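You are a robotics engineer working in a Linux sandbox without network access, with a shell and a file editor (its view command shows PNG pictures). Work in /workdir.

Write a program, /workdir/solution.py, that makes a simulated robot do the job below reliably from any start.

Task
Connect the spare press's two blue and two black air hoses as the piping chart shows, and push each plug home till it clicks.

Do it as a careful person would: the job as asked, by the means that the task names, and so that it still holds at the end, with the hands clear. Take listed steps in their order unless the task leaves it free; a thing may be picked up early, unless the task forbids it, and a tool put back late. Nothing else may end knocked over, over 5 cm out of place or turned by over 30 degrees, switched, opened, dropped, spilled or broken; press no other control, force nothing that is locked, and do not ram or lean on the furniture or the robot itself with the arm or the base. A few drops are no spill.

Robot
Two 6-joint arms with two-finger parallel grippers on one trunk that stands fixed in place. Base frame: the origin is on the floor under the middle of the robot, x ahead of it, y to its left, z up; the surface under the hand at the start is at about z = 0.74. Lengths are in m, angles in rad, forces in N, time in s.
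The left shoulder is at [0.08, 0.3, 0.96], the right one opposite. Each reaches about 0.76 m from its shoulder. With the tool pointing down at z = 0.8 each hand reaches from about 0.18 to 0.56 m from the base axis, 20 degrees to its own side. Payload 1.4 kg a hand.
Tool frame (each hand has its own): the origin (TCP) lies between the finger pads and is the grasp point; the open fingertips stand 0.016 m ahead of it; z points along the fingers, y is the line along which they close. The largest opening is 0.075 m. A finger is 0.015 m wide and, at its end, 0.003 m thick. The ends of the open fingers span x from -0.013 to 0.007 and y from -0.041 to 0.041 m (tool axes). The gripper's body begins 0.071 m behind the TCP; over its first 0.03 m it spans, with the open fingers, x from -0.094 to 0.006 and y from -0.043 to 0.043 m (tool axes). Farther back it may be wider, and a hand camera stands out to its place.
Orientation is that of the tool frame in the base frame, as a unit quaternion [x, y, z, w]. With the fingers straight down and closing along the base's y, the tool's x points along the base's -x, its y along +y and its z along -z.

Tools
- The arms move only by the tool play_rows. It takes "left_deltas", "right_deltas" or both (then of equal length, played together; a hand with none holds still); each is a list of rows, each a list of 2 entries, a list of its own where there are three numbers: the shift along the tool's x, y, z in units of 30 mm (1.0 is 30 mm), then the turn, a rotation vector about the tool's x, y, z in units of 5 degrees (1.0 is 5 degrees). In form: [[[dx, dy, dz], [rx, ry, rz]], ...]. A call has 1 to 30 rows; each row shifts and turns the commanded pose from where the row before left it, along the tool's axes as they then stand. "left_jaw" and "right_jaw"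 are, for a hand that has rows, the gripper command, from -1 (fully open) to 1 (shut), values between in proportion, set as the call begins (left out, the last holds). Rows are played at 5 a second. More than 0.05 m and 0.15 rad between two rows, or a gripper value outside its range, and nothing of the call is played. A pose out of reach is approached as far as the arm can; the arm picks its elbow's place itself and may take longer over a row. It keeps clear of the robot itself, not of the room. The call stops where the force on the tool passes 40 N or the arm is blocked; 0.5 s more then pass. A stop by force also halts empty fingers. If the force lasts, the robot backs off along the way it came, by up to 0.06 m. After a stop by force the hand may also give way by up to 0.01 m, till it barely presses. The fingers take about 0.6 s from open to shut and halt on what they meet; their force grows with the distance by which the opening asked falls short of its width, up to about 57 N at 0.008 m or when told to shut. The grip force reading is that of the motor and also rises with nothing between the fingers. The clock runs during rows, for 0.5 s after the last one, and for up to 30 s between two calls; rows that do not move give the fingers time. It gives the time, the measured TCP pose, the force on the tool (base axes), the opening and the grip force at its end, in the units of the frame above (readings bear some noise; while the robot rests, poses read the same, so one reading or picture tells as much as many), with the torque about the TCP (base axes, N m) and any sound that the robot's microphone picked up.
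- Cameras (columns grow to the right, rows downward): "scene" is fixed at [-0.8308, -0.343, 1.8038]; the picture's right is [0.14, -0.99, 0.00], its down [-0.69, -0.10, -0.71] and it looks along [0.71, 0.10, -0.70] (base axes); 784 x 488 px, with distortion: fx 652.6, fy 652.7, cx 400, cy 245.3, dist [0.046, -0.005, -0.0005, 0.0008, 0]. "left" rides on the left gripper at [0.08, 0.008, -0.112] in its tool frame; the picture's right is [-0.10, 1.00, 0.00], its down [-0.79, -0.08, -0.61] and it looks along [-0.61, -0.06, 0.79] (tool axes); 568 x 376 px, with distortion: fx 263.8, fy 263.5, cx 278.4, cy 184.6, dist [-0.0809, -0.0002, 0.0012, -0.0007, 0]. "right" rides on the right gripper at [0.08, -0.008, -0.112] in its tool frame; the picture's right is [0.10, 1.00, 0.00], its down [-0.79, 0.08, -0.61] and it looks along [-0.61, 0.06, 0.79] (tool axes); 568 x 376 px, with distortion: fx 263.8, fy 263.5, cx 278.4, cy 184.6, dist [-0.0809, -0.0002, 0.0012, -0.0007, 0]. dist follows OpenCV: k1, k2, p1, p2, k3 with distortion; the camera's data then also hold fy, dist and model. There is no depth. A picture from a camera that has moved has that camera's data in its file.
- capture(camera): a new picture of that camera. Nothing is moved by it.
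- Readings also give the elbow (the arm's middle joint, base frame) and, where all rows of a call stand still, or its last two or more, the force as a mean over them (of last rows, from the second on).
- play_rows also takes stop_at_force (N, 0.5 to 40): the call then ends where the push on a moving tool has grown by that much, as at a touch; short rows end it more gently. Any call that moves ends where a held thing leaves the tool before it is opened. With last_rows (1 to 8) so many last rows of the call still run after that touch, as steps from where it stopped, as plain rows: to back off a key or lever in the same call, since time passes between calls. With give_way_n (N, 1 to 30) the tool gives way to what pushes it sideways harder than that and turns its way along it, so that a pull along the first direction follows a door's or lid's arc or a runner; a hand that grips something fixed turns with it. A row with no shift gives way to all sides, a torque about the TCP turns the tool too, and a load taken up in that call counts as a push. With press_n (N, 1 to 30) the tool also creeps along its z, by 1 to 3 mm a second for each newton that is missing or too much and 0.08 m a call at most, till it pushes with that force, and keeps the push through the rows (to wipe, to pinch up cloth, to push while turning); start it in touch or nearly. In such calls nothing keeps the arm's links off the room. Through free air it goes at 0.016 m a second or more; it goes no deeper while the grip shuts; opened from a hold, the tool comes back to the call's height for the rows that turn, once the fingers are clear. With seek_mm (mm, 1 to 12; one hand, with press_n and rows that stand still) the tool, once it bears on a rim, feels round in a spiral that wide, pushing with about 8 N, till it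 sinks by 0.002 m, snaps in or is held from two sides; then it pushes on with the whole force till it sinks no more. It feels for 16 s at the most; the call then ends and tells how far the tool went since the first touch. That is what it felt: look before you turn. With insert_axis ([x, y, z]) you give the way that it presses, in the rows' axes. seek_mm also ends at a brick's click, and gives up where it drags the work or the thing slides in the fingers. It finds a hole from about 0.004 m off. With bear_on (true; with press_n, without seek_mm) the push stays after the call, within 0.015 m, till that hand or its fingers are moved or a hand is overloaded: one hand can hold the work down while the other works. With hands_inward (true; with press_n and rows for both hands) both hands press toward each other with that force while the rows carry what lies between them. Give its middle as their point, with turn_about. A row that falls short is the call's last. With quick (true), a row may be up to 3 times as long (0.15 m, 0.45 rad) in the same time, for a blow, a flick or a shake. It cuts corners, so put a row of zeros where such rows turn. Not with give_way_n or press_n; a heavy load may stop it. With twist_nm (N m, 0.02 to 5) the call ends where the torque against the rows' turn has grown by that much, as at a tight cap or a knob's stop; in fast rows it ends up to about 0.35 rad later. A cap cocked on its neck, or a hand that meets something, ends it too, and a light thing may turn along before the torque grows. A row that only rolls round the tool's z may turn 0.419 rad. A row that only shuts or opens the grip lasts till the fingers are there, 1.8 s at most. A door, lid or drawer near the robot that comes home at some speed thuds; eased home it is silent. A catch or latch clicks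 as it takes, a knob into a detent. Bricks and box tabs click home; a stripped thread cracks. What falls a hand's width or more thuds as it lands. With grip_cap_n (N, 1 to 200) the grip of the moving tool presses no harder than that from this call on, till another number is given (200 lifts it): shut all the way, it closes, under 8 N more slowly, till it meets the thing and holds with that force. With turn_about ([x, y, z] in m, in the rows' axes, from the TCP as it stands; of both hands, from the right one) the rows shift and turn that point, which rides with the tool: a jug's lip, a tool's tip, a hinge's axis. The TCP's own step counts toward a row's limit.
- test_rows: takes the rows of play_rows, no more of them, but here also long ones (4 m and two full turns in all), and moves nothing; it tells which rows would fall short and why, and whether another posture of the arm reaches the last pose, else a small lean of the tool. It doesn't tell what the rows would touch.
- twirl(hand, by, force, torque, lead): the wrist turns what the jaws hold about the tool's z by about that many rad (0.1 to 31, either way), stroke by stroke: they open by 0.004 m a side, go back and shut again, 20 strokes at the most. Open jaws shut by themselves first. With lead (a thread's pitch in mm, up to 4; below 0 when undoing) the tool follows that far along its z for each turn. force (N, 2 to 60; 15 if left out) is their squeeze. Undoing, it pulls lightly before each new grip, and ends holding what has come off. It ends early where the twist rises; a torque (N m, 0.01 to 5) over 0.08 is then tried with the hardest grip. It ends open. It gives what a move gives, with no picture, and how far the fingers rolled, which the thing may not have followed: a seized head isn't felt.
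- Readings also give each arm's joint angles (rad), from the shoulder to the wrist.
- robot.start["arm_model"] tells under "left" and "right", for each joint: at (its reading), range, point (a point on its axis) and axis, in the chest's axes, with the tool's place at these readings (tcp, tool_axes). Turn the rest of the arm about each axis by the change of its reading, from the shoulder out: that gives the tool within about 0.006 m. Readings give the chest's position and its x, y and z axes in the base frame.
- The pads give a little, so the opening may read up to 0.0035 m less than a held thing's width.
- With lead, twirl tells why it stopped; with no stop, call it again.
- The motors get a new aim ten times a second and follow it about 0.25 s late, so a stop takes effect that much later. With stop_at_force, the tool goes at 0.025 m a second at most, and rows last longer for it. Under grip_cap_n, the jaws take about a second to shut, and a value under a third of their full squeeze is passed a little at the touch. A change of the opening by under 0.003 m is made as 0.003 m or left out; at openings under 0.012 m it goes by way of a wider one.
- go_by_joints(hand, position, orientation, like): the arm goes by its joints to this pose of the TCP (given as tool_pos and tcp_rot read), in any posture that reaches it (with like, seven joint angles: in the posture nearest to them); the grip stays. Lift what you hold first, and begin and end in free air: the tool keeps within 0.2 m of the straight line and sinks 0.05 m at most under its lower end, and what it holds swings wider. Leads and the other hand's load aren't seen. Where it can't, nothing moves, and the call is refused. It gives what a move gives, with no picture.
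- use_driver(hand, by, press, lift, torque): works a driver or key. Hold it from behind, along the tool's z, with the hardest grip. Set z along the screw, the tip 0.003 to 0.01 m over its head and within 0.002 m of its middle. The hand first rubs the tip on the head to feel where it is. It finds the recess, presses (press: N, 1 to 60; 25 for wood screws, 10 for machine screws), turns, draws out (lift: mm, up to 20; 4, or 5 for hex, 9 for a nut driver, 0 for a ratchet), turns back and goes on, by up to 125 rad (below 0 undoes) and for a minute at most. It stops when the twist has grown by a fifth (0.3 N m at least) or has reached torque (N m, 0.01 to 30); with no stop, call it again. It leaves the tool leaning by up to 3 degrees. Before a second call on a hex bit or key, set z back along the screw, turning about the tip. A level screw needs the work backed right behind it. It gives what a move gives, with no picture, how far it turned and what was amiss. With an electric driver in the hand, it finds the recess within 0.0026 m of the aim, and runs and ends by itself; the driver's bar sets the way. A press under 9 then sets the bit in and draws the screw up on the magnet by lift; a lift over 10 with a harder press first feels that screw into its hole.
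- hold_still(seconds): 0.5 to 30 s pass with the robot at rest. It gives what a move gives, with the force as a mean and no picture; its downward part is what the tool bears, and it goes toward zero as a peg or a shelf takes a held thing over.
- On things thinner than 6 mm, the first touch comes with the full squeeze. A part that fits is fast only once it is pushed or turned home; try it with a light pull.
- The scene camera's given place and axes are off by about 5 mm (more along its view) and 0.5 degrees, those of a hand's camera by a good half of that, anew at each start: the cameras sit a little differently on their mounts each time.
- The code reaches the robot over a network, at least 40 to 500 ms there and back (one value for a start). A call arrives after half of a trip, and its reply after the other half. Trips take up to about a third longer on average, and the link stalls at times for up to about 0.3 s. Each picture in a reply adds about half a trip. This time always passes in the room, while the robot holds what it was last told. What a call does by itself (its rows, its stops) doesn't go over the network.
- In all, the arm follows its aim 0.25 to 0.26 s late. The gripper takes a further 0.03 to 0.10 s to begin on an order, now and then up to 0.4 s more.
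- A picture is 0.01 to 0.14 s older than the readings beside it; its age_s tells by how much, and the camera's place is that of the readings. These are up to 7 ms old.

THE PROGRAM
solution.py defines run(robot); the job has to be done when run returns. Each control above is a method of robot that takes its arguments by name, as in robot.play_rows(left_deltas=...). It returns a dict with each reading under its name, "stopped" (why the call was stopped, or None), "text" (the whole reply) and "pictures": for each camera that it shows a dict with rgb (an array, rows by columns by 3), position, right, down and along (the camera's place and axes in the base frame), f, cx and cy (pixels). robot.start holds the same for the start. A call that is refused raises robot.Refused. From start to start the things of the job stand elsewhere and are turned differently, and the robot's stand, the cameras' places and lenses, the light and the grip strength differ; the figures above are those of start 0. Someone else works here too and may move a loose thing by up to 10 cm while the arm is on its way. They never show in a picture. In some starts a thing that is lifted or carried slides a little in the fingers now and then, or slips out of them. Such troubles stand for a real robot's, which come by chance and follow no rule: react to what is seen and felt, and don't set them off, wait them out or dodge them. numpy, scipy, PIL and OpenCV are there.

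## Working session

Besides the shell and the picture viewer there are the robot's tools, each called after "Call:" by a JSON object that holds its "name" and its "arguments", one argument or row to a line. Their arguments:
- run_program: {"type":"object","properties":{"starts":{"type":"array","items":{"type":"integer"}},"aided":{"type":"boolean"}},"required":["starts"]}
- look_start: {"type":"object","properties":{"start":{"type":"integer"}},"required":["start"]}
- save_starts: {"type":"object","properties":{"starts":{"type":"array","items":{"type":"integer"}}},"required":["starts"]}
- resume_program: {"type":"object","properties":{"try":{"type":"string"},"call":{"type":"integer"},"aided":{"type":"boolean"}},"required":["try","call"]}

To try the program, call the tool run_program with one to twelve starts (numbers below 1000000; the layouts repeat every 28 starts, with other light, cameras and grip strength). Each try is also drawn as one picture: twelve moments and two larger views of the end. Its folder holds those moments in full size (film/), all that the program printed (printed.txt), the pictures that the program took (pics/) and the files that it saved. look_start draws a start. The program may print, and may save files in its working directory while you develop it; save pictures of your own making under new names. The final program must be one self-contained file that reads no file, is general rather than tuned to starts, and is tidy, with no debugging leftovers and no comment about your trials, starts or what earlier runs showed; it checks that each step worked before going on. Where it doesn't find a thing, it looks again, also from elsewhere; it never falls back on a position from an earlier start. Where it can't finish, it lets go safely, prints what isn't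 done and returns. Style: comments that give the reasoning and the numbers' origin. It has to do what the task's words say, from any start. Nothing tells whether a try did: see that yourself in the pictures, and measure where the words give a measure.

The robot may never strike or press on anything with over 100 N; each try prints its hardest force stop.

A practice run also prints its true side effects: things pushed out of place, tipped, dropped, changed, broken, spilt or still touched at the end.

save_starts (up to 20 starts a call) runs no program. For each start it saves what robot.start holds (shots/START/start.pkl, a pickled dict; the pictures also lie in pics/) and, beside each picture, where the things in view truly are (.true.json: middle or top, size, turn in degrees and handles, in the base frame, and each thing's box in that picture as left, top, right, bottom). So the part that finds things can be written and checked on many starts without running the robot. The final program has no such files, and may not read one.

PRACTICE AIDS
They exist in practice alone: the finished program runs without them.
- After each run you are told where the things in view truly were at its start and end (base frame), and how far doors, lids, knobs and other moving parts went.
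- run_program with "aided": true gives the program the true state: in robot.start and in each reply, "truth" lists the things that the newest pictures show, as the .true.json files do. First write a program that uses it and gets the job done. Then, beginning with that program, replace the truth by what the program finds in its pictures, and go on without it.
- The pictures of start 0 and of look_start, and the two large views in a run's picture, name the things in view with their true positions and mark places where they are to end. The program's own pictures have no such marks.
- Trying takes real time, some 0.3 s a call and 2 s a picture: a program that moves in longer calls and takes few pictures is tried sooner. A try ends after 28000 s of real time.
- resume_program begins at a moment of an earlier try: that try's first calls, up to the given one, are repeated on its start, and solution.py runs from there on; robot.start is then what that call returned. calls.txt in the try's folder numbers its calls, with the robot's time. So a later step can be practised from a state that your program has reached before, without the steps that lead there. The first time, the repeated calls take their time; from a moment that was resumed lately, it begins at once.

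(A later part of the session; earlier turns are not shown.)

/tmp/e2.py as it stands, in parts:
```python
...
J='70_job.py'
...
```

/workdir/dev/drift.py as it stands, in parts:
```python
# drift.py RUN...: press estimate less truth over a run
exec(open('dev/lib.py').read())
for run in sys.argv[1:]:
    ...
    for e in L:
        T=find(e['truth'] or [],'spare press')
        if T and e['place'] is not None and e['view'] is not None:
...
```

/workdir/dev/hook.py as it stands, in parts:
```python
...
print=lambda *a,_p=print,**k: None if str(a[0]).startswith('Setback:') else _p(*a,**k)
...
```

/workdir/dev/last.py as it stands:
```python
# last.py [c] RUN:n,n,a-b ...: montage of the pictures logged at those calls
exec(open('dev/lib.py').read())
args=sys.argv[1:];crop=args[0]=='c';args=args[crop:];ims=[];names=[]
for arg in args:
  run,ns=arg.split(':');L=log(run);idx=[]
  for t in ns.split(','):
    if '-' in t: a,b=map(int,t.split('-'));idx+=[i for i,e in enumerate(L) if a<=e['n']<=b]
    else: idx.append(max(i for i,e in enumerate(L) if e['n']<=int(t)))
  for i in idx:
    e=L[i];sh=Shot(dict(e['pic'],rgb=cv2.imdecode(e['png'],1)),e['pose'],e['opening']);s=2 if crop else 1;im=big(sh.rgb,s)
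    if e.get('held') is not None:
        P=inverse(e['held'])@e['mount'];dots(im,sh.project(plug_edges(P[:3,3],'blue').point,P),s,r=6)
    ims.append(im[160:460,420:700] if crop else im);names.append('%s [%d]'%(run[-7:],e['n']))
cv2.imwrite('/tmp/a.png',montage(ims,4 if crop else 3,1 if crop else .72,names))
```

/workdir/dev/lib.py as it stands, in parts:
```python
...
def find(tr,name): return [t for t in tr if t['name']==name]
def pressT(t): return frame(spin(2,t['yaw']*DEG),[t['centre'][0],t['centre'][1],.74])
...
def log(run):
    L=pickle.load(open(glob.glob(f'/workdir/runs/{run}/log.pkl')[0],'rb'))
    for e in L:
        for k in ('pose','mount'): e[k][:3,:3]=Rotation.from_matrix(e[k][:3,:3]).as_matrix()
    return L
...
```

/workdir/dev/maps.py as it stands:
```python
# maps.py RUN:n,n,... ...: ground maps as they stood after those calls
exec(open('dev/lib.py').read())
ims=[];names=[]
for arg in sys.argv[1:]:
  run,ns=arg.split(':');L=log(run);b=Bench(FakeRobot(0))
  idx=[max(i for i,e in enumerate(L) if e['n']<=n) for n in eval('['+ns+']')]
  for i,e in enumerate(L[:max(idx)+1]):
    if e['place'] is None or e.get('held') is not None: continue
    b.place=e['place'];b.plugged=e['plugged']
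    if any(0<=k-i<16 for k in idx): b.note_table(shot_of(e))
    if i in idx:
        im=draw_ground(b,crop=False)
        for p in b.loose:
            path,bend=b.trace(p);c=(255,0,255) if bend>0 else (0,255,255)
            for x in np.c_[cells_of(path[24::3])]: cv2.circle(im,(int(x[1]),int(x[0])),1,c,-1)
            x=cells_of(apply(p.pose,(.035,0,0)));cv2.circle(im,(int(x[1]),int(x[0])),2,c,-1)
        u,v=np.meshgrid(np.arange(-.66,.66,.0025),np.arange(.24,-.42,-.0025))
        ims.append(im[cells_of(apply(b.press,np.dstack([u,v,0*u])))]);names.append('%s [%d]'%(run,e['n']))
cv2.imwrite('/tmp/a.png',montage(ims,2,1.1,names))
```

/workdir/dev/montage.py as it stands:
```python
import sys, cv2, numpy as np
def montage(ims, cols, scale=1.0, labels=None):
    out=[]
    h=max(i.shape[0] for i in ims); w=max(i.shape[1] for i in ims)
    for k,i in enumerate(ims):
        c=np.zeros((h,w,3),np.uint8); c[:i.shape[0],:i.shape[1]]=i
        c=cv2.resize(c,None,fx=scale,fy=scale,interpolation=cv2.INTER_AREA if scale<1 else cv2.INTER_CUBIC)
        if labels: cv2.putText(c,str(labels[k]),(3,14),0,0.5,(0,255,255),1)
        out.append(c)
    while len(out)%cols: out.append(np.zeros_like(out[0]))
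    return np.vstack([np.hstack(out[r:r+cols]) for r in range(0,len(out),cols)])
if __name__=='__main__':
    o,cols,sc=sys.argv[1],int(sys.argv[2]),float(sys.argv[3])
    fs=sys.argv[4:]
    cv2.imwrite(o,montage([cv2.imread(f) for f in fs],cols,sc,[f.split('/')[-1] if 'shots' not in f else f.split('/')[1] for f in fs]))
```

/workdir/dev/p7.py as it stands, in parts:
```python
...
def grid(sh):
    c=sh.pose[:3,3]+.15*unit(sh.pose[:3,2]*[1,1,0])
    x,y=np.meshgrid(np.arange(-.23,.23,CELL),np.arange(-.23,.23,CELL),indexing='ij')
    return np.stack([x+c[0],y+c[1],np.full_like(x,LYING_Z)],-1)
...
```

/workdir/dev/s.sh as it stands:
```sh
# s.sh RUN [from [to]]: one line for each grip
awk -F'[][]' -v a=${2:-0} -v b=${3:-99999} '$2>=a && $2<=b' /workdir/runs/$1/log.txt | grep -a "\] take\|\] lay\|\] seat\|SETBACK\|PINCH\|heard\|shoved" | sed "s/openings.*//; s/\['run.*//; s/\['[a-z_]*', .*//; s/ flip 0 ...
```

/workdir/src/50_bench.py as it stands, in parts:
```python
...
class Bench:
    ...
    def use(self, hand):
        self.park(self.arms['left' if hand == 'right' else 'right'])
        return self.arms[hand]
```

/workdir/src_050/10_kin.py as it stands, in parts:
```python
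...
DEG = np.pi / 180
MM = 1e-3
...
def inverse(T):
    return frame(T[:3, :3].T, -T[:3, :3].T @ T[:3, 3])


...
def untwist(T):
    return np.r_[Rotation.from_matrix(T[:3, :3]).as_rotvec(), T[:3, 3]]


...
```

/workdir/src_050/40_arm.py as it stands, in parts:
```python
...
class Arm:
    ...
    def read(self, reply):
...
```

```bash
cd /workdir && cat > dev/pm.py <<'EOF'
# pm.py RUN...: when the press truly moved
exec(open('dev/lib.py').read())
for run in sys.argv[1:]:
    L=log(run);out=[];first=last=None;ln=0
    for e in L:
        T=find(e['truth'] or [],'spare press')
        if T:
            P=pressT(T[0]);first=P if first is None else first
            x=(untwist(inverse(first)@P)/np.repeat([DEG,MM],3))[2:5]
            if last is not None and np.abs((x-last)*[3,1,1]).max()>3: out.append('%d-%d:(%.0f°,%.0f,%.0f)'%(ln,e['n'],*x))
            if last is None or np.abs((x-last)*[3,1,1]).max()>3: last=x
            ln=e['n']
    print(run,' '.join(out))
EOF
python3 dev/pm.py $(cd runs; ls -d 058_* 057_*); sed -n 1,60p src/30_press.py; awk -F'[][]' '$2>=523 && $2<=590' runs/058_start74/log.txt | cut -c1-200
```

```text
057_start15 
057_start19 179-185:(1°,0,1) 562-568:(0°,0,2)
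057_start23 
057_start26 33-58:(5°,1,17) 60-84:(7°,1,25) 86-109:(2°,-2,40)
057_start27 41-70:(5°,1,15) 72-98:(1°,-1,28) 100-130:(4°,0,40) 253-259:(3°,0,44)
058_start56 36-62:(4°,2,14)
058_start57 36-59:(-7°,-2,22) 61-86:(-3°,1,33) 1041-1043:(-3°,2,37) 1386-1388:(-2°,2,40) 1392-1394:(0°,3,45)
058_start58 
058_start59 35-62:(5°,2,18) 64-86:(10°,2,35) 263-269:(7°,0,43)
058_start61 36-60:(4°,2,14) 62-83:(7°,2,25)
058_start62 
058_start63 
058_start65 39-62:(5°,1,15) 64-86:(0°,-1,30) 88-108:(4°,-0,41) 752-758:(4°,-1,46)
058_start69 34-59:(4°,2,14) 61-87:(0°,-0,27) 89-112:(3°,2,36) 565-567:(1°,1,43) 811-832:(-6°,1,22)
058_start74 99-136:(8°,6,27) 455-479:(5°,6,18)


# ---------------------------------------------------------------- the press
# Its frame: u runs from LEFT to RIGHT, v backwards, z up from the table. The sizes were measured
# in hand pictures, with the plate's 0.42 m as the scale.

PORT_U = {'LEFT A': -0.18, 'LEFT B': -0.14, '1': -0.051, '2': -0.017, '3': 0.017, '4': 0.051,
          'RIGHT B': 0.14, 'RIGHT A': 0.18}
# The piping chart: each hose's colour, its port on a cylinder and its port on the valve.
HOSES = (('black', 'LEFT B', '3'), ('black', 'RIGHT B', '4'), ('blue', 'LEFT A', '1'), ('blue', 'RIGHT A', '2'))
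COLOUR_OF = {port: colour for colour, *ports in HOSES for port in ports}
MOUTH_V, PORT_Z, BORE, RING = -0.0597, 0.0451, 2.26 * MM, 6.95 * MM
PLATE_U, PLATE_V, PLATE_TOP, BLOCK_TOP, BEVEL = 0.2108, 0.0653, 0.01, 0.0653, (-0.0467, 0.063)
PORT_LABEL, NAME_LABEL = (0.0113, -0.043, -0.023), (0.1273, 0.1925, 0.0002, 0.0208)
PRESS_BOXES = np.array([[(-PLATE_U, -PLATE_V, 0), (PLATE_U, PLATE_V, PLATE_TOP)],
                        [(-0.0705, -0.047, 0), (0.0705, -0.007, BLOCK_TOP)],  # valve
                        [(-0.022, -0.022, 0), (0.022, -0.009, 0.094)],  # its knob
                        [(-0.104, 0.005, 0), (0.104, 0.05, 0.06)],  # rams and work
                        [(-0.195, -0.047, 0), (-0.123, 0.048, BLOCK_TOP)],  # cylinders
                        [(0.123, -0.047, 0), (0.195, 0.048, BLOCK_TOP)],
                        [(-0.125, -0.008, 0), (-0.104, 0.05, 0.086)],  # uprights
                        [(0.104, -0.008, 0), (0.125, 0.05, 0.086)]])


def mouth(port):
    return np.array([PORT_U[port], MOUTH_V, PORT_Z])


def press_edges():
    edges = Edges()

    def label(u0, u1, v0, v1, kind, count, front):
        edges.line((u0, *front), (u1, *front), (0, -1, 0), kind, count)
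        edges.line((u0, v1, BLOCK_TOP), (u1, v1, BLOCK_TOP), (0, 1, 0), kind, count)
        for u, out in ((u0, -1), (u1, 1)):
            edges.line((u, v0, BLOCK_TOP), (u, v1, BLOCK_TOP), (out, 0, 0), kind, 3)

    for port, u in PORT_U.items():
        # The block's bright bevel outshines the label's front edge right behind it.
        label(u - PORT_LABEL[0], u + PORT_LABEL[0], *PORT_LABEL[1:], 'white', 3, BEVEL)
        for kind, radius, angles in (('bore', BORE, range(0, 360, 45)), ('brass', RING, range(180, 361, 36))):
            for angle in angles:
                out = spin(1, -angle * DEG)[:, 0]
                point, along = mouth(port) + radius * out, np.cross(out, (0, 1, 0)) * MM
                edges.line(point - along, point + along, out, kind, 1)
    for s in (-1, 1):
        label(*sorted((s * NAME_LABEL[0], s * NAME_LABEL[1])), *NAME_LABEL[2:], 'blue', 7, (NAME_LABEL[2], BLOCK_TOP))
        edges.line((s * PLATE_U, -PLATE_V, PLATE_TOP), (s * PLATE_U, PLATE_V, PLATE_TOP), (s, 0, 0), 'plate', 12)
    edges.line((-PLATE_U, -PLATE_V, PLATE_TOP), (PLATE_U, -PLATE_V, PLATE_TOP), (0, -1, 0), 'plate', 48)
    return edges.done()


PRESS_EDGES = press_edges()


def press_maps(shot, sigma):
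    """For each kind of edge a map that is higher on its inner side, whatever the exposure."""
    r, g, b = np.log(blur(shot.rgb, sigma) + 12).transpose(2, 0, 1)
    light = (r + g + b) / 3
    return {'white': light, 'bore': -0.7 * light, 'blue': 0.6 * (b - r), 'brass': r - b,
[523] scan u(300,6,-44)0.1 u(413,59,-35)0.4 a(-329,-71,-5)0.3 a(-394,-14,-7)0.5 a(-365,-60,-5)0.4 a(-450,-6,0)0.4
[523] choose RIGHT A (True, None) of 2 bend -1 back 0.0
[523] take blue (300,6,-44) right flip 0 pitch 12 roll 0 crowd 0.14
[542]   touch True [ 0.8 -0.3  3.1]
[546]  held [-8.4 -0.  12.1] tilt 4.7 true (4, 0.786) w 0.0122 crowd 0.00 gt 0
[546] seat RIGHT A
[549]   tip [ -2.7 -12.4  49.1] [ 0. -1.]   true [ -2.6 -13.8  50.9] dir [ 1. -0.] press [ 287. -455.]
[551]   tip [ -2.  -11.6  24.9] [-0. -0.]   true [ -2.9 -13.2  26.2] dir [-2.  1.] press [ 287. -455.]
[553]   tip [ -3.1 -14.   -1.2] [-0. -0.]   true [ -3.7 -15.3  -0.1] dir [-2. -0.] press [ 287. -455.]
[557]   tip [-1.7 -8.3  0.1] [ 0. -0.]   true [-3.1 -9.6  0.9] dir [-1. -0.] press [ 287. -455.]
[561]   tip [-0.1 -3.1  0.9] [0. 0.]   true [-2.4 -4.1  2.2] dir [-4.  1.] press [ 287. -455.]
[565]   tip [ 0.4 -1.5  1.3] [-0.  0.]   true [-0.9 -2.7  2.2] dir [-4.  1.] press [ 287. -455.]
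[572]   fed [-0.6  1.8 -0.5]
[574]   tip [ 0.2  2.1 -0.5] [ 0. -0.]   true [-0.7  0.9  1.2] dir [-2.  1.] press [ 287. -455.]
[576]   tip [ 0.3  5.3 -0.4] [1. 1.]   true [-1.9  4.4  1.2] dir [-4.  1.] press [ 287. -455.]
[577]   tip [ 0.3  5.4 -0.5] [1. 1.]   true [-1.9  4.4  1.2] dir [-4.  1.] press [ 287. -455.]
[579]   tip [ 0.3  6.8 -0.3] [0. 1.]   true [-1.9  5.8  1.2] dir [-4.  1.] press [ 287. -455.]
[580]    > ['heard: snap']
[580]   pushes 4:3.4/0^0.0 11:8.0/1^0.0 15:7.1/0^-0.7 16:12.2/1^-0.9
[589] scan u(348,-35,-27)0.2 a(-329,-66,-5)0.3 a(-394,-9,-7)0.5 a(-365,-55,-5)0.4 a(-450,-1,0)0.4
[589] choose 2 (True, 'RIGHT A') of 1 bend 1 back 0.0
[589] take blue (348,-35,-27) right flip 0 pitch 6 roll 0 crowd 0.19
```

```bash
cd /workdir && python3 dev/maps.py 058_start74:36,97,144,449 058_start57:714,809,892,983
```

```text
(no output)
```

View /tmp/a.png

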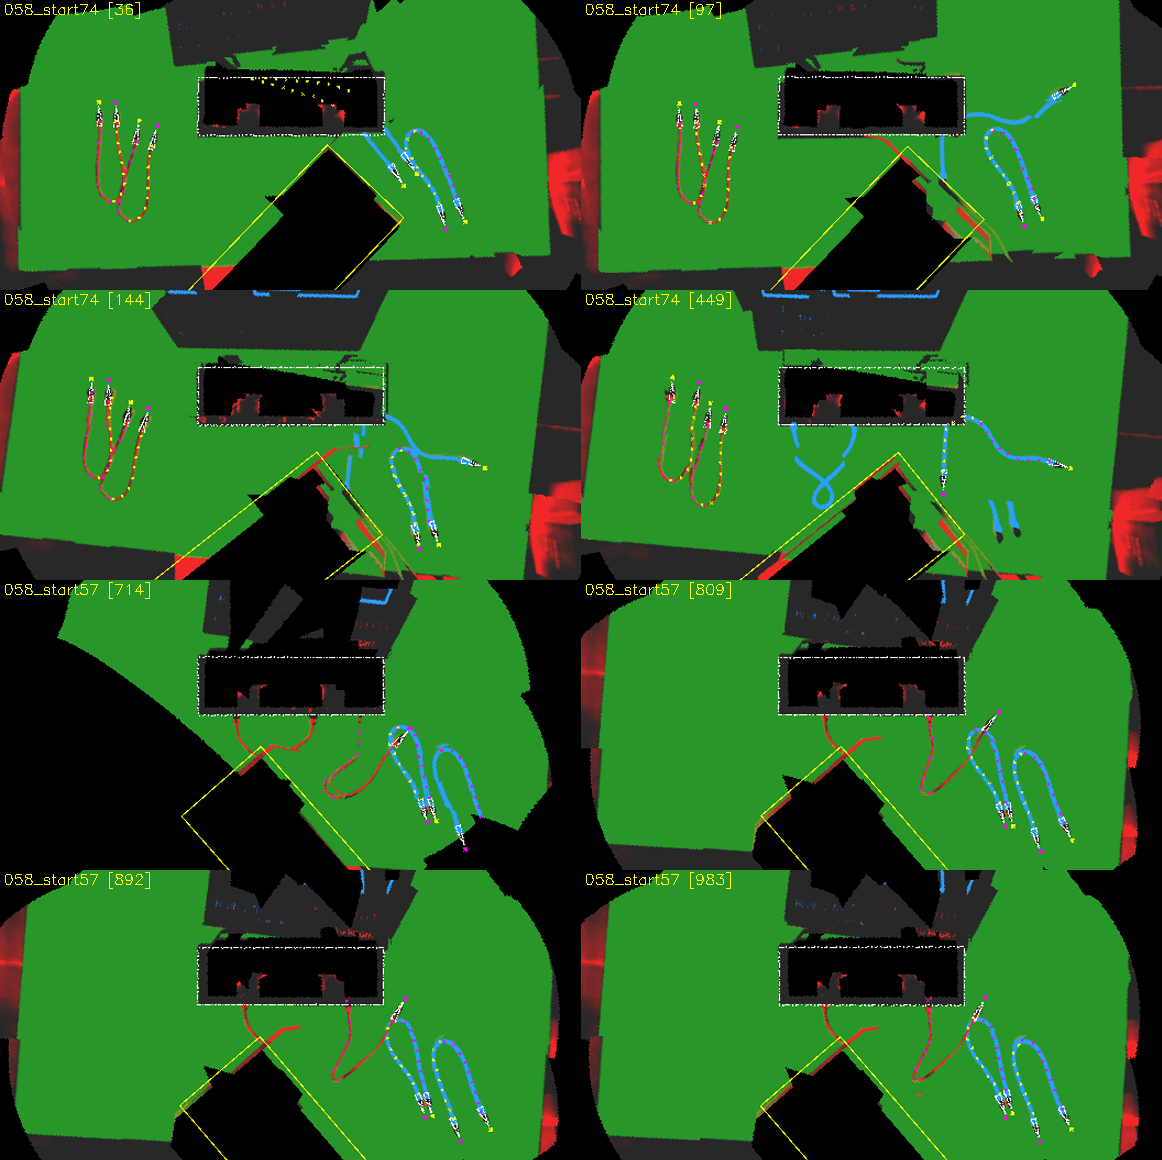

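```bash
cd /workdir && awk -F'[][]' '$2>=714 && $2<=1060' runs/058_start57/log.txt | grep -av "scan\|choose" | sed 's/press \[.*//; s/openings.*//' | cut -c1-170
```

```text
[714] take black (248,-120,-42) left flip 0 pitch 12 roll 0 crowd 0.91
[736]  held [-5.5  0.3 12. ] tilt -4.2 true (-2, 0.783) w 0.0123 crowd 1.02 gt 0
[736] seat 4
[739]   tip [  0.8 -11.2  49.9] [-0. -0.]   true [  6.4 -10.   48.6] dir [14.  2.] 
[741]   tip [ 1.4 -9.3 23.1] [-0.  0.]   true [ 6.9 -8.1 21.9] dir [17.  3.] 
[743]   tip [ -1.3 -13.4  -1.6] [-0. -0.]   true [  4.4 -12.   -2.4] dir [15.  2.] 
[747]   tip [-1.8 -6.8 -1. ] [-0. -0.]   true [ 5.9 -5.6 -0.7] dir [21.  4.] 
[751]   tip [-0.3 -3.9 -0.7] [-0.  0.]   true [ 8.5 -3.3 -0.7] dir [24.  4.] 
[755]   tip [ 0.6 -3.1  0.1] [-0. -0.]   true [ 9.3 -2.7  0.3] dir [24.  4.] 
[758]   fed [-0.5 -1.  -0.9]
[760]   tip [-0.1 -1.2 -0.5] [ 0. -1.]   true [ 6.4 -0.5 -1.1] dir [20.  3.] 
[762]   tip [-0.1  0.9 -0.7] [0. 0.]   true [13.8 -2.5  1. ] dir [40.  9.] 
[763]   tip [-0.1  2.3 -1. ] [-0.  1.]   true [13.8 -2.5  1. ] dir [40.  9.] 
[765]   tip [ 0.   1.7 -1.2] [1. 0.]   true [14.7 -3.6  1.7] dir [42. 11.] 
[767]   tip [ 0.   2.4 -2.1] [0. 1.]   true [15.5 -5.   1.7] dir [45. 14.] 
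[769]   tip [-0.   2.7 -2.7] [-0.  1.]   true [16.2 -6.2  1.1] dir [47. 15.] 
[771]   tip [-0.   2.2 -3.1] [0. 0.]   true [16.3 -6.5  1.4] dir [47. 16.] 
[773]   tip [-0.   2.2 -3.7] [0. 1.]   true [16.5 -7.6  1.4] dir [48. 19.] 
[775]   tip [ 0.   2.1 -3.4] [-0.  1.]   true [16.3 -6.9  1.1] dir [47. 18.] 
[775]   pushes 4:0.3/-0^0.0 11:4.1/0^0.1 15:3.4/-1^-0.4 16:2.0/-2^0.1 17:2.7/-2^1.0 18:2.6/-2^2.3 20:2.3/-3^3.2 21:2.1/-3^3.2
[778] SETBACK the plug does not go into port 4 ['run', 'work', 'step', 'bring', 'seat'] 
[779] lay (319,-39,-45) (False,)
[809] take black (266,-85,-38) left flip 0 pitch 12 roll 0 crowd 0.61
[833]  held [-11.2  -0.7  12. ] tilt 13.8 true (12, 0.788) w 0.0123 crowd 0.12 gt 0
[833] seat 4
[836]   tip [-0.5 -8.2 51.2] [ 0. -1.]   true [ -2.8 -14.8  58.2] dir [-3. -2.] 
[838]   tip [ 0.3 -5.5 22.9] [-1.  1.]   true [ -1.1 -11.3  29.9] dir [-1. -0.] 
[840]   tip [ -2.  -10.3  -1.3] [-1. -0.]   true [ -4.  -16.1   5.6] dir [-2. -1.] 
[844]   tip [-0.4 -6.4 -0.6] [ 0. -0.]   true [ -2.2 -12.    6.6] dir [-2. -1.] 
[848]   tip [ 0.1 -4.7  0.2] [0. 0.]   true [ -1.7 -10.5   7.6] dir [-1. -1.] 
[854]   fed [ 0.3  6.  -0.6]
[856]   tip [ 1.6  6.1 -0.9] [ 0. -1.]   true [-0.8 -0.1  6.2] dir [-3. -2.] 
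[858]   tip [ 1.6  6.5 -1. ] [0. 0.]   true [-0.5 -0.   6.6] dir [-2. -1.] 
[858]   pushes 4:8.4/-0^0.0 11:10.2/-0^0.1
[862]   tip [ 0.2 -5.3  5.5] [-0. -0.]   true [-0.8 -4.3  5.6] dir [-2. -1.] 
[862] SETBACK the plug sits badly in the fingers ['work', 'step', 'bring', 'seat', 'line_up'] 
[863] lay (279,-39,-29) (False,)
[892] take black (242,-80,-30) left flip 0 pitch 12 roll 0 crowd 0.79
[910]   touch True [1.5 2.1 3.2]
[914]  held [-5.9  0.2 12. ] tilt -1.2 true (1, 0.786) w 0.0118 crowd 0.60 gt 0
[914] seat 4
[917]   tip [-2.5 -8.4 46.9] [-1. -1.]   true [ 0.6 -7.1 46.6] dir [7. 2.] 
[919]   tip [ 1.7 -4.1 25.2] [-1.  1.]   true [ 6.3 -2.8 24.3] dir [12.  4.] 
[921]   tip [ -0.4 -11.3   0. ] [-0.  0.]   true [ 3.9 -9.6 -1.1] dir [11.  3.] 
[925]   tip [-0.9 -8.4 -0.4] [ 0. -0.]   true [ 2.1 -6.6 -1.1] dir [9. 3.] 
[929]   tip [ 0.2 -3.3 -0.1] [-0. -0.]   true [ 3.6 -1.8 -0.1] dir [10.  3.] 
[931]   fed [-2.5 -1.9 -0.6]
[933]   tip [-0.  -0.2  0.6] [1. 0.]   true [5.2 1.3 0.6] dir [16.  5.] 
[935]   tip [-0.2  1.7 -2.2] [0. 0.]   true [12.9 -2.   1.4] dir [37. 13.] 
[936]   tip [-0.2  1.7 -2.2] [0. 0.]   true [12.9 -2.   1.4] dir [37. 13.] 
[938]   tip [-0.2  1.9 -2.4] [0. 0.]   true [14.2 -3.5  1.7] dir [39. 14.] 
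[940]   tip [-0.1  1.9 -2.5] [0. 0.]   true [14.2 -3.5  0.7] dir [39. 14.] 
[942]   tip [-0.2  2.2 -3. ] [0. 1.]   true [14.8 -4.3  1.4] dir [41. 16.] 
[944]   tip [-0.2  2.3 -3.3] [0. 1.]   true [15.3 -5.2  1.7] dir [43. 17.] 
[946]   tip [-0.2  2.7 -4.3] [-0.  1.]   true [15.6 -6.2  1.7] dir [45. 20.] 
[948]   tip [-0.3  3.2 -5. ] [-0.  1.]   true [15.9 -7.5  1.7] dir [46. 22.] 
[948]   pushes 4:1.5/0^0.0 11:5.8/-2^0.1 15:2.0/-3^1.1 16:2.0/-3^2.9 17:2.1/-4^3.2 18:2.4/-4^3.2 20:2.9/-5^3.2 21:3.3/-6^3.2
[951] SETBACK the plug does not go into port 4 ['run', 'work', 'step', 'bring', 'seat'] 
[952] lay (279,-39,-29) (False,)
[983] take black (241,-79,-28) left flip 0 pitch 6 roll 0 crowd 0.78
[1004]  held [-9.7 -0.3 11.1] tilt -1.2 true (0, 0.786) w 0.012 crowd 0.62 gt 0
[1004] seat 4
[1007]   tip [-0.  -7.8 48.2] [-1. -0.]   true [ 3.1 -7.3 47.2] dir [6. 1.] 
[1009]   tip [-0.  -7.1 23.5] [-1.  1.]   true [ 3.5 -6.7 22.6] dir [9. 2.] 
[1011]   tip [  0.2 -12.3   0.5] [0. 0.]   true [  3.4 -11.6  -0.4] dir [8. 2.] 
[1015]   tip [-0.5 -7.  -0.5] [-0.  0.]   true [ 2.5 -5.9 -1.4] dir [8. 2.] 
[1019]   tip [-0.3 -4.1 -0.7] [0. 0.]   true [ 2.8 -3.  -1.4] dir [8. 2.] 
[1023]   tip [ 0.5 -2.4 -0.3] [0. 0.]   true [ 4.  -1.  -1.4] dir [9. 2.] 
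[1026]   fed [-0.1 -0.7 -0.9]
[1028]   tip [ 0.3  0.1 -0.2] [ 0. -0.]   true [7.2 0.1 0.6] dir [20.  5.] 
[1030]   tip [ 0.6  3.4 -1.8] [-0.  0.]   true [11.2 -0.6  1. ] dir [31.  9.] 
[1031]   tip [ 0.5  2.3 -1.5] [-0. -0.]   true [11.2 -0.6  1. ] dir [31.  9.] 
[1033]   tip [ 0.8  2.7 -3.2] [0. 0.]   true [14.5 -2.4  1.7] dir [38. 14.] 
[1035]   tip [ 1.1  3.  -5.2] [0. 0.]   true [16.4 -5.5  1.7] dir [44. 20.] 
[1037]   tip [ 1.3  3.3 -6.1] [-0.  1.]   true [16.7 -6.5  1.7] dir [44. 22.] 
[1039]   tip [ 1.3  3.5 -7.2] [0. 0.]   true [16.9 -7.5  1.4] dir [45. 24.] 
[1041]   tip [ 1.1  3.2 -6.6] [-0.  0.]   true [17.2 -7.7  1. ] dir [46. 23.] 
[1043]   tip [ 1.1  4.2 -7.2] [-0.  1.]   true [16.7 -8.3  2. ] dir [46. 26.] 
[1043]   pushes 4:1.7/-1^0.0 11:6.0/-2^0.0 15:3.0/-3^0.2 16:3.3/-4^2.1 17:3.3/-6^3.2 18:3.7/-6^3.2 20:3.2/-6^3.2 21:5.6/-7^3.2
[1046] SETBACK the plug does not go into port 4 ['run', 'work', 'step', 'bring', 'seat'] 
[1047] lay (279,-40,-29) (False,)
```

```bash
cd /workdir && python3 dev/last.py c 058_start57:728,732,736,751,910,914,929,935,1000,1004,1023,833; cat dev/holds.py | head -30
```

```text
import sys,re,glob
exec(open('dev/lib.py').read())
rows=[]
for run in sys.argv[1:]:
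    txt=open(f'runs/{run}/log.txt',errors='ignore').read().split('\n')
    held=None;port=None
    for l in txt:
        m=re.match(r'\[(\d+)\] take \w+ \S+ \w+ flip \d pitch (-?\d+)',l)
        if m: pitch=int(m.group(2))
        m=re.match(r'\[(\d+)\]  held \[\s*(\S+)\s+(\S+)\s+(\S+?)\s*\] tilt (\S+) true \((\S+),',l)
        if m: held=[float(x) for x in m.groups()[1:]]
        m=re.match(r'\[(\d+)\] seat (.*)',l)
        if m: port=m.group(2)
        m=re.match(r'\[(\d+)\]   pushes (4:.* 15:.*)',l)
        if m and port and held:
            P=m.group(2).split();snap=any('snap' in x for x in txt if re.match(r'\[(%d|%d)\]'%(int(m.group(1)),int(m.group(1))-1),x))
            a=(pitch-held[3])*DEG   # hand pitch relative to plug
            H=frame(spin(1,0.0),np.array(held[:3])*1e-3);d=np.array([-np.cos(a),0,np.sin(a)]);H[:3,:3]=np.c_[d,[0,1,0],np.cross(d,[0,1,0])]
            edge=apply(inverse(H),FINGER[:4,[2,1,0]]*[1,0,1])
            rows.append((np.interp(3.7e-3,edge[:,2],edge[:,0])*1e3,run[4:],m.group(1),port,'held',held[:3],'pitch %.0f'%(a/DEG),'tilterr %.0f'%(held[4]-held[3]),'n',len(P)-2,'SNAP' if snap else 'FAIL',[x.split(':')[1].split('/')[0] for x in P]))
for r in sorted(rows): print('%.1f'%r[0],*r[1:-1],' '.join(r[-1]))
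```

View /tmp/a.png

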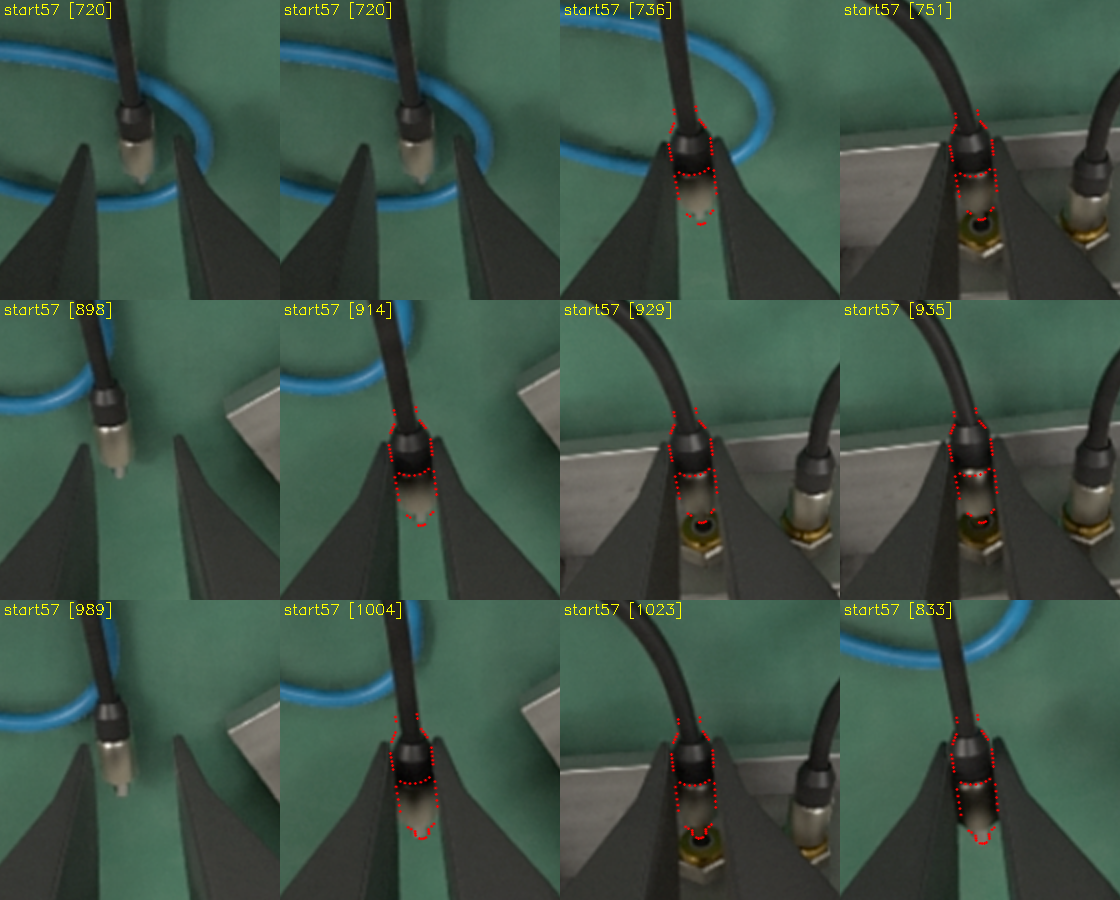

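```bash
cd /workdir && cat > dev/holds2.py <<'EOF'
import sys,re,glob
exec(open('dev/lib.py').read())
rows=[]
for run in sys.argv[1:]:
    try: txt=open(f'runs/{run}/log.txt',errors='ignore').read().split('\n')
    except: continue
    cur=None
    for l in txt:
        m=re.match(r'\[(\d+)\] take (\w+) \S+ (\w+) flip \d pitch (-?\d+) roll \S+ crowd (\S+)',l)
        if m: cur=dict(run=run,n=int(m.group(1)),col=m.group(2),hand=m.group(3),pitch=int(m.group(4)),c0=float(m.group(5)),out='?',np=0)
        m=re.match(r'\[(\d+)\]  held \[\s*(\S+)\s+(\S+)\s+(\S+?)\s*\] tilt (\S+) true \((\S+), (\S+)\) w (\S+) crowd (\S+)',l)
        if m: cur.update(zip(('x','y','z','tilt','tt','tz','w','c'),[float(x) for x in m.groups()[1:]]))
        m=re.match(r'\[(\d+)\] seat (.*)',l)
        if m and 'x' in cur: cur['port']=m.group(2);rows.append(cur)
        if cur and 'port' in cur:
            if 'heard: snap' in l: cur['out']='ok'
            m=re.match(r'\[(\d+)\]   pushes (4:.*)',l)
            if m and 'done' not in cur: cur['np']+=len(m.group(2).split());cur['tries']=cur.get('tries',0)+1
            if 'SETBACK' in l and cur['out']=='?': cur['out']='badly' if 'badly' in l else 'nogo' if 'not go' in l else 'other'
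pickle.dump(rows,open('/tmp/rows.pkl','wb'))
print(len(rows),{o:sum(r['out']==o for r in rows) for o in ('ok','badly','nogo','other','?')})
for r in rows:
    if r['out'] in('badly','nogo') or r['np']>6: print(r['run'],r['n'],r['hand'][0],r['port'],'p',r['pitch'],'c',r['c0'],r['c'],'x,z',r['x'],r['z'],'tilt',r['tilt'],r['tt'],'w',r['w'],r['out'],r['np'],r.get('tries'))
import collections
for k,f in (('z',lambda r:int(r['z'])),('x',lambda r:2*int(r['x']//2)),('c',lambda r:round(r['c']/.25)*.25),('c0',lambda r:round(r['c0']/.25)*.25),('tilt',lambda r:3*int(r['tt']//3))):
    d=collections.defaultdict(list)
    for r in rows:
        if r['out'] in('ok','badly','nogo'): d[f(r)].append(r['out']!='ok')
    print(k,' '.join('%s:%d/%d'%(a,sum(d[a]),len(d[a])) for a in sorted(d)))
EOF
python3 dev/holds2.py $(cd runs; ls -d 04[4-9]_* 05*_*)
```

```text
Traceback (most recent call last):
  File "/workdir/dev/holds2.py", line 14, in <module>
    if m and 'x' in cur: cur['port']=m.group(2);rows.append(cur)
             ^^^^^^^^^^
TypeError: argument of type 'NoneType' is not iterable
```

```bash
cd /workdir && sed -i "s/if m and 'x' in cur:/if m and cur and 'x' in cur:/; s/        if m: cur.update/        if m and cur: cur.update/" dev/holds2.py && python3 dev/holds2.py $(cd runs; ls -d 04[4-9]_* 05*_*)
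```

```text
277 {'ok': 224, 'badly': 11, 'nogo': 15, 'other': 27, '?': 0}
049_start14 477 r 3 p 12 c 0.47 0.0 x,z -8.1 12.2 tilt -1.8 0.0 w 0.0123 nogo 8 1
049_start14 563 r 3 p 12 c 0.0 0.0 x,z -7.8 12.1 tilt -4.5 -2.0 w 0.0121 nogo 8 1
049_start14 1258 r 2 p 18 c 1.1 1.1 x,z -6.7 9.5 tilt -0.6 0.0 w 0.0123 nogo 12 3
049_start14 1369 r 2 p 6 c 0.01 0.0 x,z -8.8 10.6 tilt -4.6 -19.0 w 0.0124 badly 2 1
049_start14 1446 r 2 p 12 c 0.2 0.0 x,z -8.9 12.0 tilt -3.3 -18.0 w 0.0124 badly 2 1
049_start16 218 r 4 p 6 c 1.39 1.04 x,z -3.5 10.3 tilt -0.8 -2.0 w 0.0122 badly 0 None
049_start16 772 r 1 p 18 c 1.06 1.06 x,z -2.3 8.2 tilt -4.3 -5.0 w 0.0122 badly 0 None
049_start17 369 l 3 p 6 c 0.14 0.0 x,z -8.2 10.6 tilt -3.0 0.0 w 0.0122 ok 7 1
049_start17 501 l LEFT A p 12 c 0.72 0.38 x,z -3.3 10.9 tilt -0.9 -2.0 w 0.0122 badly 0 None
049_start18 326 r 4 p 6 c 0.46 0.0 x,z -10.3 10.9 tilt 0.0 0.0 w 0.0124 ok 8 1
049_start52 710 l 1 p 6 c 0.27 0.0 x,z -10.5 10.5 tilt -4.6 -17.0 w 0.0124 nogo 8 1
049_start52 812 l 1 p 12 c 0.15 0.0 x,z -7.0 11.4 tilt -3.9 -14.0 w 0.0124 ok 7 1
050_start22 148 r LEFT A p 12 c 0.64 0.23 x,z -11.4 13.2 tilt 8.3 -3.0 w 0.0105 nogo 16 5
050_start22 408 r 1 p 12 c 1.33 0.92 x,z -9.0 12.0 tilt -0.2 -6.0 w 0.0121 nogo 10 5
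050_start25 257 r 1 p 12 c 0.76 0.98 x,z -12.9 11.4 tilt -9.9 -6.0 w 0.0105 ok 9 2
050_start40 269 r RIGHT A p 12 c 0.03 0.09 x,z -4.7 11.1 tilt 5.0 6.0 w 0.0123 badly 0 None
050_start74 528 r RIGHT A p 6 c 0.19 0.07 x,z -10.6 11.2 tilt -0.8 0.0 w 0.0122 nogo 5 1
050_start74 1127 r 4 p 0 c 0.0 0.02 x,z -13.7 9.4 tilt 3.0 4.0 w 0.0122 nogo 8 1
050_start74 1444 r 4 p 0 c 0.05 0.01 x,z -13.8 8.9 tilt 5.2 -29.0 w 0.0119 nogo 8 1
054_start25 321 r 1 p 12 c 0.04 0.0 x,z -10.2 12.2 tilt -5.6 -14.0 w 0.0125 ok 7 1
054_start44 648 r 4 p 6 c 0.02 0.05 x,z -8.9 11.0 tilt 4.4 5.0 w 0.0124 badly 2 1
057_start23 192 r 4 p 12 c 1.07 1.06 x,z -5.0 11.8 tilt -9.8 -7.0 w 0.0122 ok 7 1
058_start56 162 r LEFT A p 6 c 0.62 0.91 x,z -9.2 6.3 tilt 8.6 8.0 w 0.0122 badly 0 None
058_start56 401 l LEFT A p 24 c 0.1 0.0 x,z -2.8 12.5 tilt 0.4 3.0 w 0.0122 badly 0 None
058_start57 468 l 3 p 0 c 0.02 0.03 x,z -10.7 9.3 tilt -3.4 -1.0 w 0.0123 ok 7 2
058_start57 714 l 4 p 12 c 0.91 1.02 x,z -5.5 12.0 tilt -4.2 -2.0 w 0.0123 nogo 8 1
058_start57 809 l 4 p 12 c 0.61 0.12 x,z -11.2 12.0 tilt 13.8 12.0 w 0.0123 badly 2 1
058_start57 892 l 4 p 12 c 0.79 0.6 x,z -5.9 12.0 tilt -1.2 1.0 w 0.0118 nogo 8 1
058_start57 983 l 4 p 6 c 0.78 0.62 x,z -9.7 11.1 tilt -1.2 0.0 w 0.012 nogo 8 1
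058_start57 1334 l RIGHT A p 12 c 0.15 0.85 x,z -11.0 12.1 tilt 11.6 -1.0 w 0.0106 nogo 7 1
058_start61 255 r 1 p 12 c 0.93 0.7 x,z -5.1 10.7 tilt -7.5 -3.0 w 0.0123 nogo 8 1
058_start63 206 r 4 p 12 c 0.96 0.62 x,z -8.2 10.4 tilt -8.7 -6.0 w 0.0122 nogo 2 1
058_start69 766 l 2 p 0 c 0.03 0.01 x,z -14.3 9.4 tilt 2.0 4.0 w 0.0122 ok 18 2
058_start74 333 r 1 p 12 c 1.07 1.1 x,z -1.7 8.0 tilt -0.8 -2.0 w 0.0125 badly 0 None
z 6:1/1 8:3/5 9:2/18 10:6/28 11:4/60 12:9/112 13:1/17 14:0/7 15:0/2
x -16:0/3 -14:2/17 -12:5/73 -10:8/84 -8:2/53 -6:4/15 -4:4/4 -2:1/1
c 0.0:12/211 0.25:1/9 0.5:4/7 0.75:2/7 1.0:7/14 1.25:0/2
c0 0.0:7/106 0.25:4/66 0.5:3/49 0.75:4/13 1.0:6/11 1.25:1/2 1.5:1/3
tilt -30:1/1 -21:1/1 -18:2/3 -15:0/2 -12:0/3 -9:0/5 -6:3/13 -3:8/37 0:5/93 3:3/76 6:2/15 12:1/1
```

```bash
cd /workdir && cat > dev/seats.py <<'EOF'
import sys,re,glob
exec(open('dev/lib.py').read())
rows=[]
num=lambda s:np.array([float(x) for x in s.split()])
for run in sys.argv[1:]:
    try: txt=open(f'runs/{run}/log.txt',errors='ignore').read().split('\n')
    except: continue
    cur=None
    for l in txt:
        m=re.match(r'\[(\d+)\] take (\w+) \S+ (\w+) flip \d pitch (-?\d+) roll \S+ crowd (\S+)',l)
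        if m: cur=dict(run=run,n=int(m.group(1)),col=m.group(2),hand=m.group(3),pitch=int(m.group(4)),c0=float(m.group(5)),out='?',tips=[],fed=None)
        if not cur: continue
        m=re.match(r'\[(\d+)\]  held \[\s*(\S+)\s+(\S+)\s+(\S+?)\s*\] tilt (\S+) true \((\S+), (\S+)\) w (\S+) crowd (\S+)',l)
        if m: cur.update(zip(('x','y','z','tilt','tt','tz','w','c'),[float(x) for x in m.groups()[1:]]))
        m=re.match(r'\[(\d+)\] seat (.*)',l)
        if m and 'x' in cur: cur['port']=m.group(2);rows.append(cur)
        if 'port' not in cur: continue
        if 'heard: snap' in l: cur['out']='ok'
        if 'SETBACK' in l and cur['out']=='?': cur['out']='badly' if 'badly' in l else 'nogo' if 'not go' in l else 'other'
        if 'done' in cur: continue
        m=re.match(r'\[(\d+)\]   tip \[(.*?)\] \[(.*?)\] (NOVIEW)? *true \[(.*?)\] dir \[(.*?)\]',l)
        if m:
            e,t,d=num(m.group(2)),num(m.group(5)),num(m.group(6))*DEG
            t[1]+=20*(np.sqrt(max(1-d[1]**2,0))-np.sqrt(max(1-d@d,0)));t[0]-=20*d[0]
            cur['tips'].append(np.r_[e,t,d[1]/DEG,bool(m.group(4)),num(m.group(3))[1]])
        if '  fed' in l and cur['fed'] is None: cur['fed']=len(cur['tips'])
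        m=re.match(r'\[(\d+)\]   pushes (4:.*)',l)
        if m: cur['np']=len(m.group(2).split());cur['done']=1;cur['first']=cur['out']=='ok'
R=[r for r in rows if r['fed'] and len(r['tips'])>=r['fed']+2 and 'np' in r]
pickle.dump(R,open('/tmp/seats.pkl','wb'))
A=np.array([r['tips'][r['fed']-1:r['fed']+2] for r in R]);ok=np.array([r['first'] for r in R]);seen=A[:,:,7].sum(1)==0;n=np.array([r['np'] for r in R])
print(len(R),seen.sum(),ok.sum())
for name,s in (('ok',ok&seen),('fail',~ok&seen),('okblind',ok&~seen)):
    print(name,s.sum())
    for k in range(3): print('  est',A[s,k,:3].mean(0).round(1),A[s,k,:3].std(0).round(1),'true',A[s,k,3:7].mean(0).round(1),A[s,k,3:7].std(0).round(1),'e-t',(A[s,k,:3]-A[s,k,3:6]).mean(0).round(1),(A[s,k,:3]-A[s,k,3:6]).std(0).round(1))
import matplotlib;matplotlib.use('Agg');import matplotlib.pyplot as P
f,a=P.subplots(2,2,figsize=(10,8));c=np.where(ok,np.where(n<=3,'g',np.where(n<=5,'y','orange')),'r');J=lambda x:x+np.random.normal(0,.12,len(x))
for ax,x,y,l in zip(a.ravel(),(A[:,1,1],A[:,0,1]-A[:,0,4],A[:,0,5],A[:,1,1]),(A[:,0,5]-A[:,0,2],A[:,0,2]-A[:,0,5],J(A[:,0,6]),A[:,2,1]),('est v at 4N / true-est z before','e-t v / e-t z','true z / true tilt before','est v 4N / 11N')):
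    ax.scatter(x[seen],y[seen],c=c[seen],s=14);ax.set_title(l);ax.grid()
P.tight_layout();P.savefig('/tmp/a.png',dpi=90)
EOF
python3 dev/seats.py $(cd runs; ls -d 04[4-9]_* 05*_*)
```

```text
244 243 221
ok 221
  est [-0.  -3.8  0. ] [0.8 1.2 0.8] true [ 0.2 -4.6  4.7  1.3] [ 7.   3.7 11.9  2.2] e-t [-0.2  0.8 -4.7] [ 6.9  3.6 11.8]
  est [ 0.1  2.2 -0.4] [1.1 2.1 1.2] true [0.3 0.7 3.6 0.6] [ 7.   3.  11.3  2.2] e-t [-0.2  1.5 -4. ] [ 6.9  2.9 11.3]
  est [ 0.1  5.7 -0.5] [0.8 2.6 0.9] true [0.2 3.6 3.4 1.4] [ 6.9  3.2 11.4  2.6] e-t [-0.1  2.1 -3.9] [ 7.   3.5 11.4]
fail 22
  est [ 0.  -3.6  0.1] [0.8 1.4 0.6] true [ 0.1 -1.1 10.4  5.1] [14.7  7.1 22.4  9. ] e-t [ -0.1  -2.5 -10.3] [14.7  6.8 22.4]
  est [ 0.3  2.  -0.6] [1.4 5.2 1.3] true [0.1 1.9 8.7 4.7] [14.7  4.1 22.3  9.1] e-t [ 0.2  0.1 -9.3] [15.1  6.5 21.5]
  est [ 0.5  4.5 -1.1] [1.4 5.6 2.6] true [0.1 2.8 8.9 7.5] [14.7  4.3 22.2 11.3] e-t [  0.4   1.7 -10.1] [15.   6.9 21.3]
okblind 0
  est [nan nan nan] [nan nan nan] true [nan nan nan nan] [nan nan nan nan] e-t [nan nan nan] [nan nan nan]
  est [nan nan nan] [nan nan nan] true [nan nan nan nan] [nan nan nan nan] e-t [nan nan nan] [nan nan nan]
  est [nan nan nan] [nan nan nan] true [nan nan nan nan] [nan nan nan nan] e-t [nan nan nan] [nan nan nan]/workdir/dev/seats.py:35: RuntimeWarning: Mean of empty slice.
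  for k in range(3): print('  est',A[s,k,:3].mean(0).round(1),A[s,k,:3].std(0).round(1),'true',A[s,k,3:7].mean(0).round(1),A[s,k,3:7].std(0).round(1),'e-t',(A[s,k,:3]-A[s,k,3:6]).mean(0).round(1),(A[s,k,:3]-A[s,k,3:6]).std(0).round(1))
numpy/_core/_methods.py:136: RuntimeWarning: invalid value encountered in divide
  ret = um.true_divide(
numpy/_core/_methods.py:222: RuntimeWarning: Degrees of freedom <= 0 for slice
  ret = _var(a, axis=axis, dtype=dtype, out=out, ddof=ddof,
numpy/_core/_methods.py:180: RuntimeWarning: invalid value encountered in divide
  arrmean = um.true_divide(arrmean, div, out=arrmean,
numpy/_core/_methods.py:211: RuntimeWarning: invalid value encountered in divide
  ret = um.true_divide(
Traceback (most recent call last):
  File "/workdir/dev/seats.py", line 36, in <module>
    import matplotlib;matplotlib.use('Agg');import matplotlib.pyplot as P
    ^^^^^^^^^^^^^^^^^
ModuleNotFoundError: No module named 'matplotlib'
```

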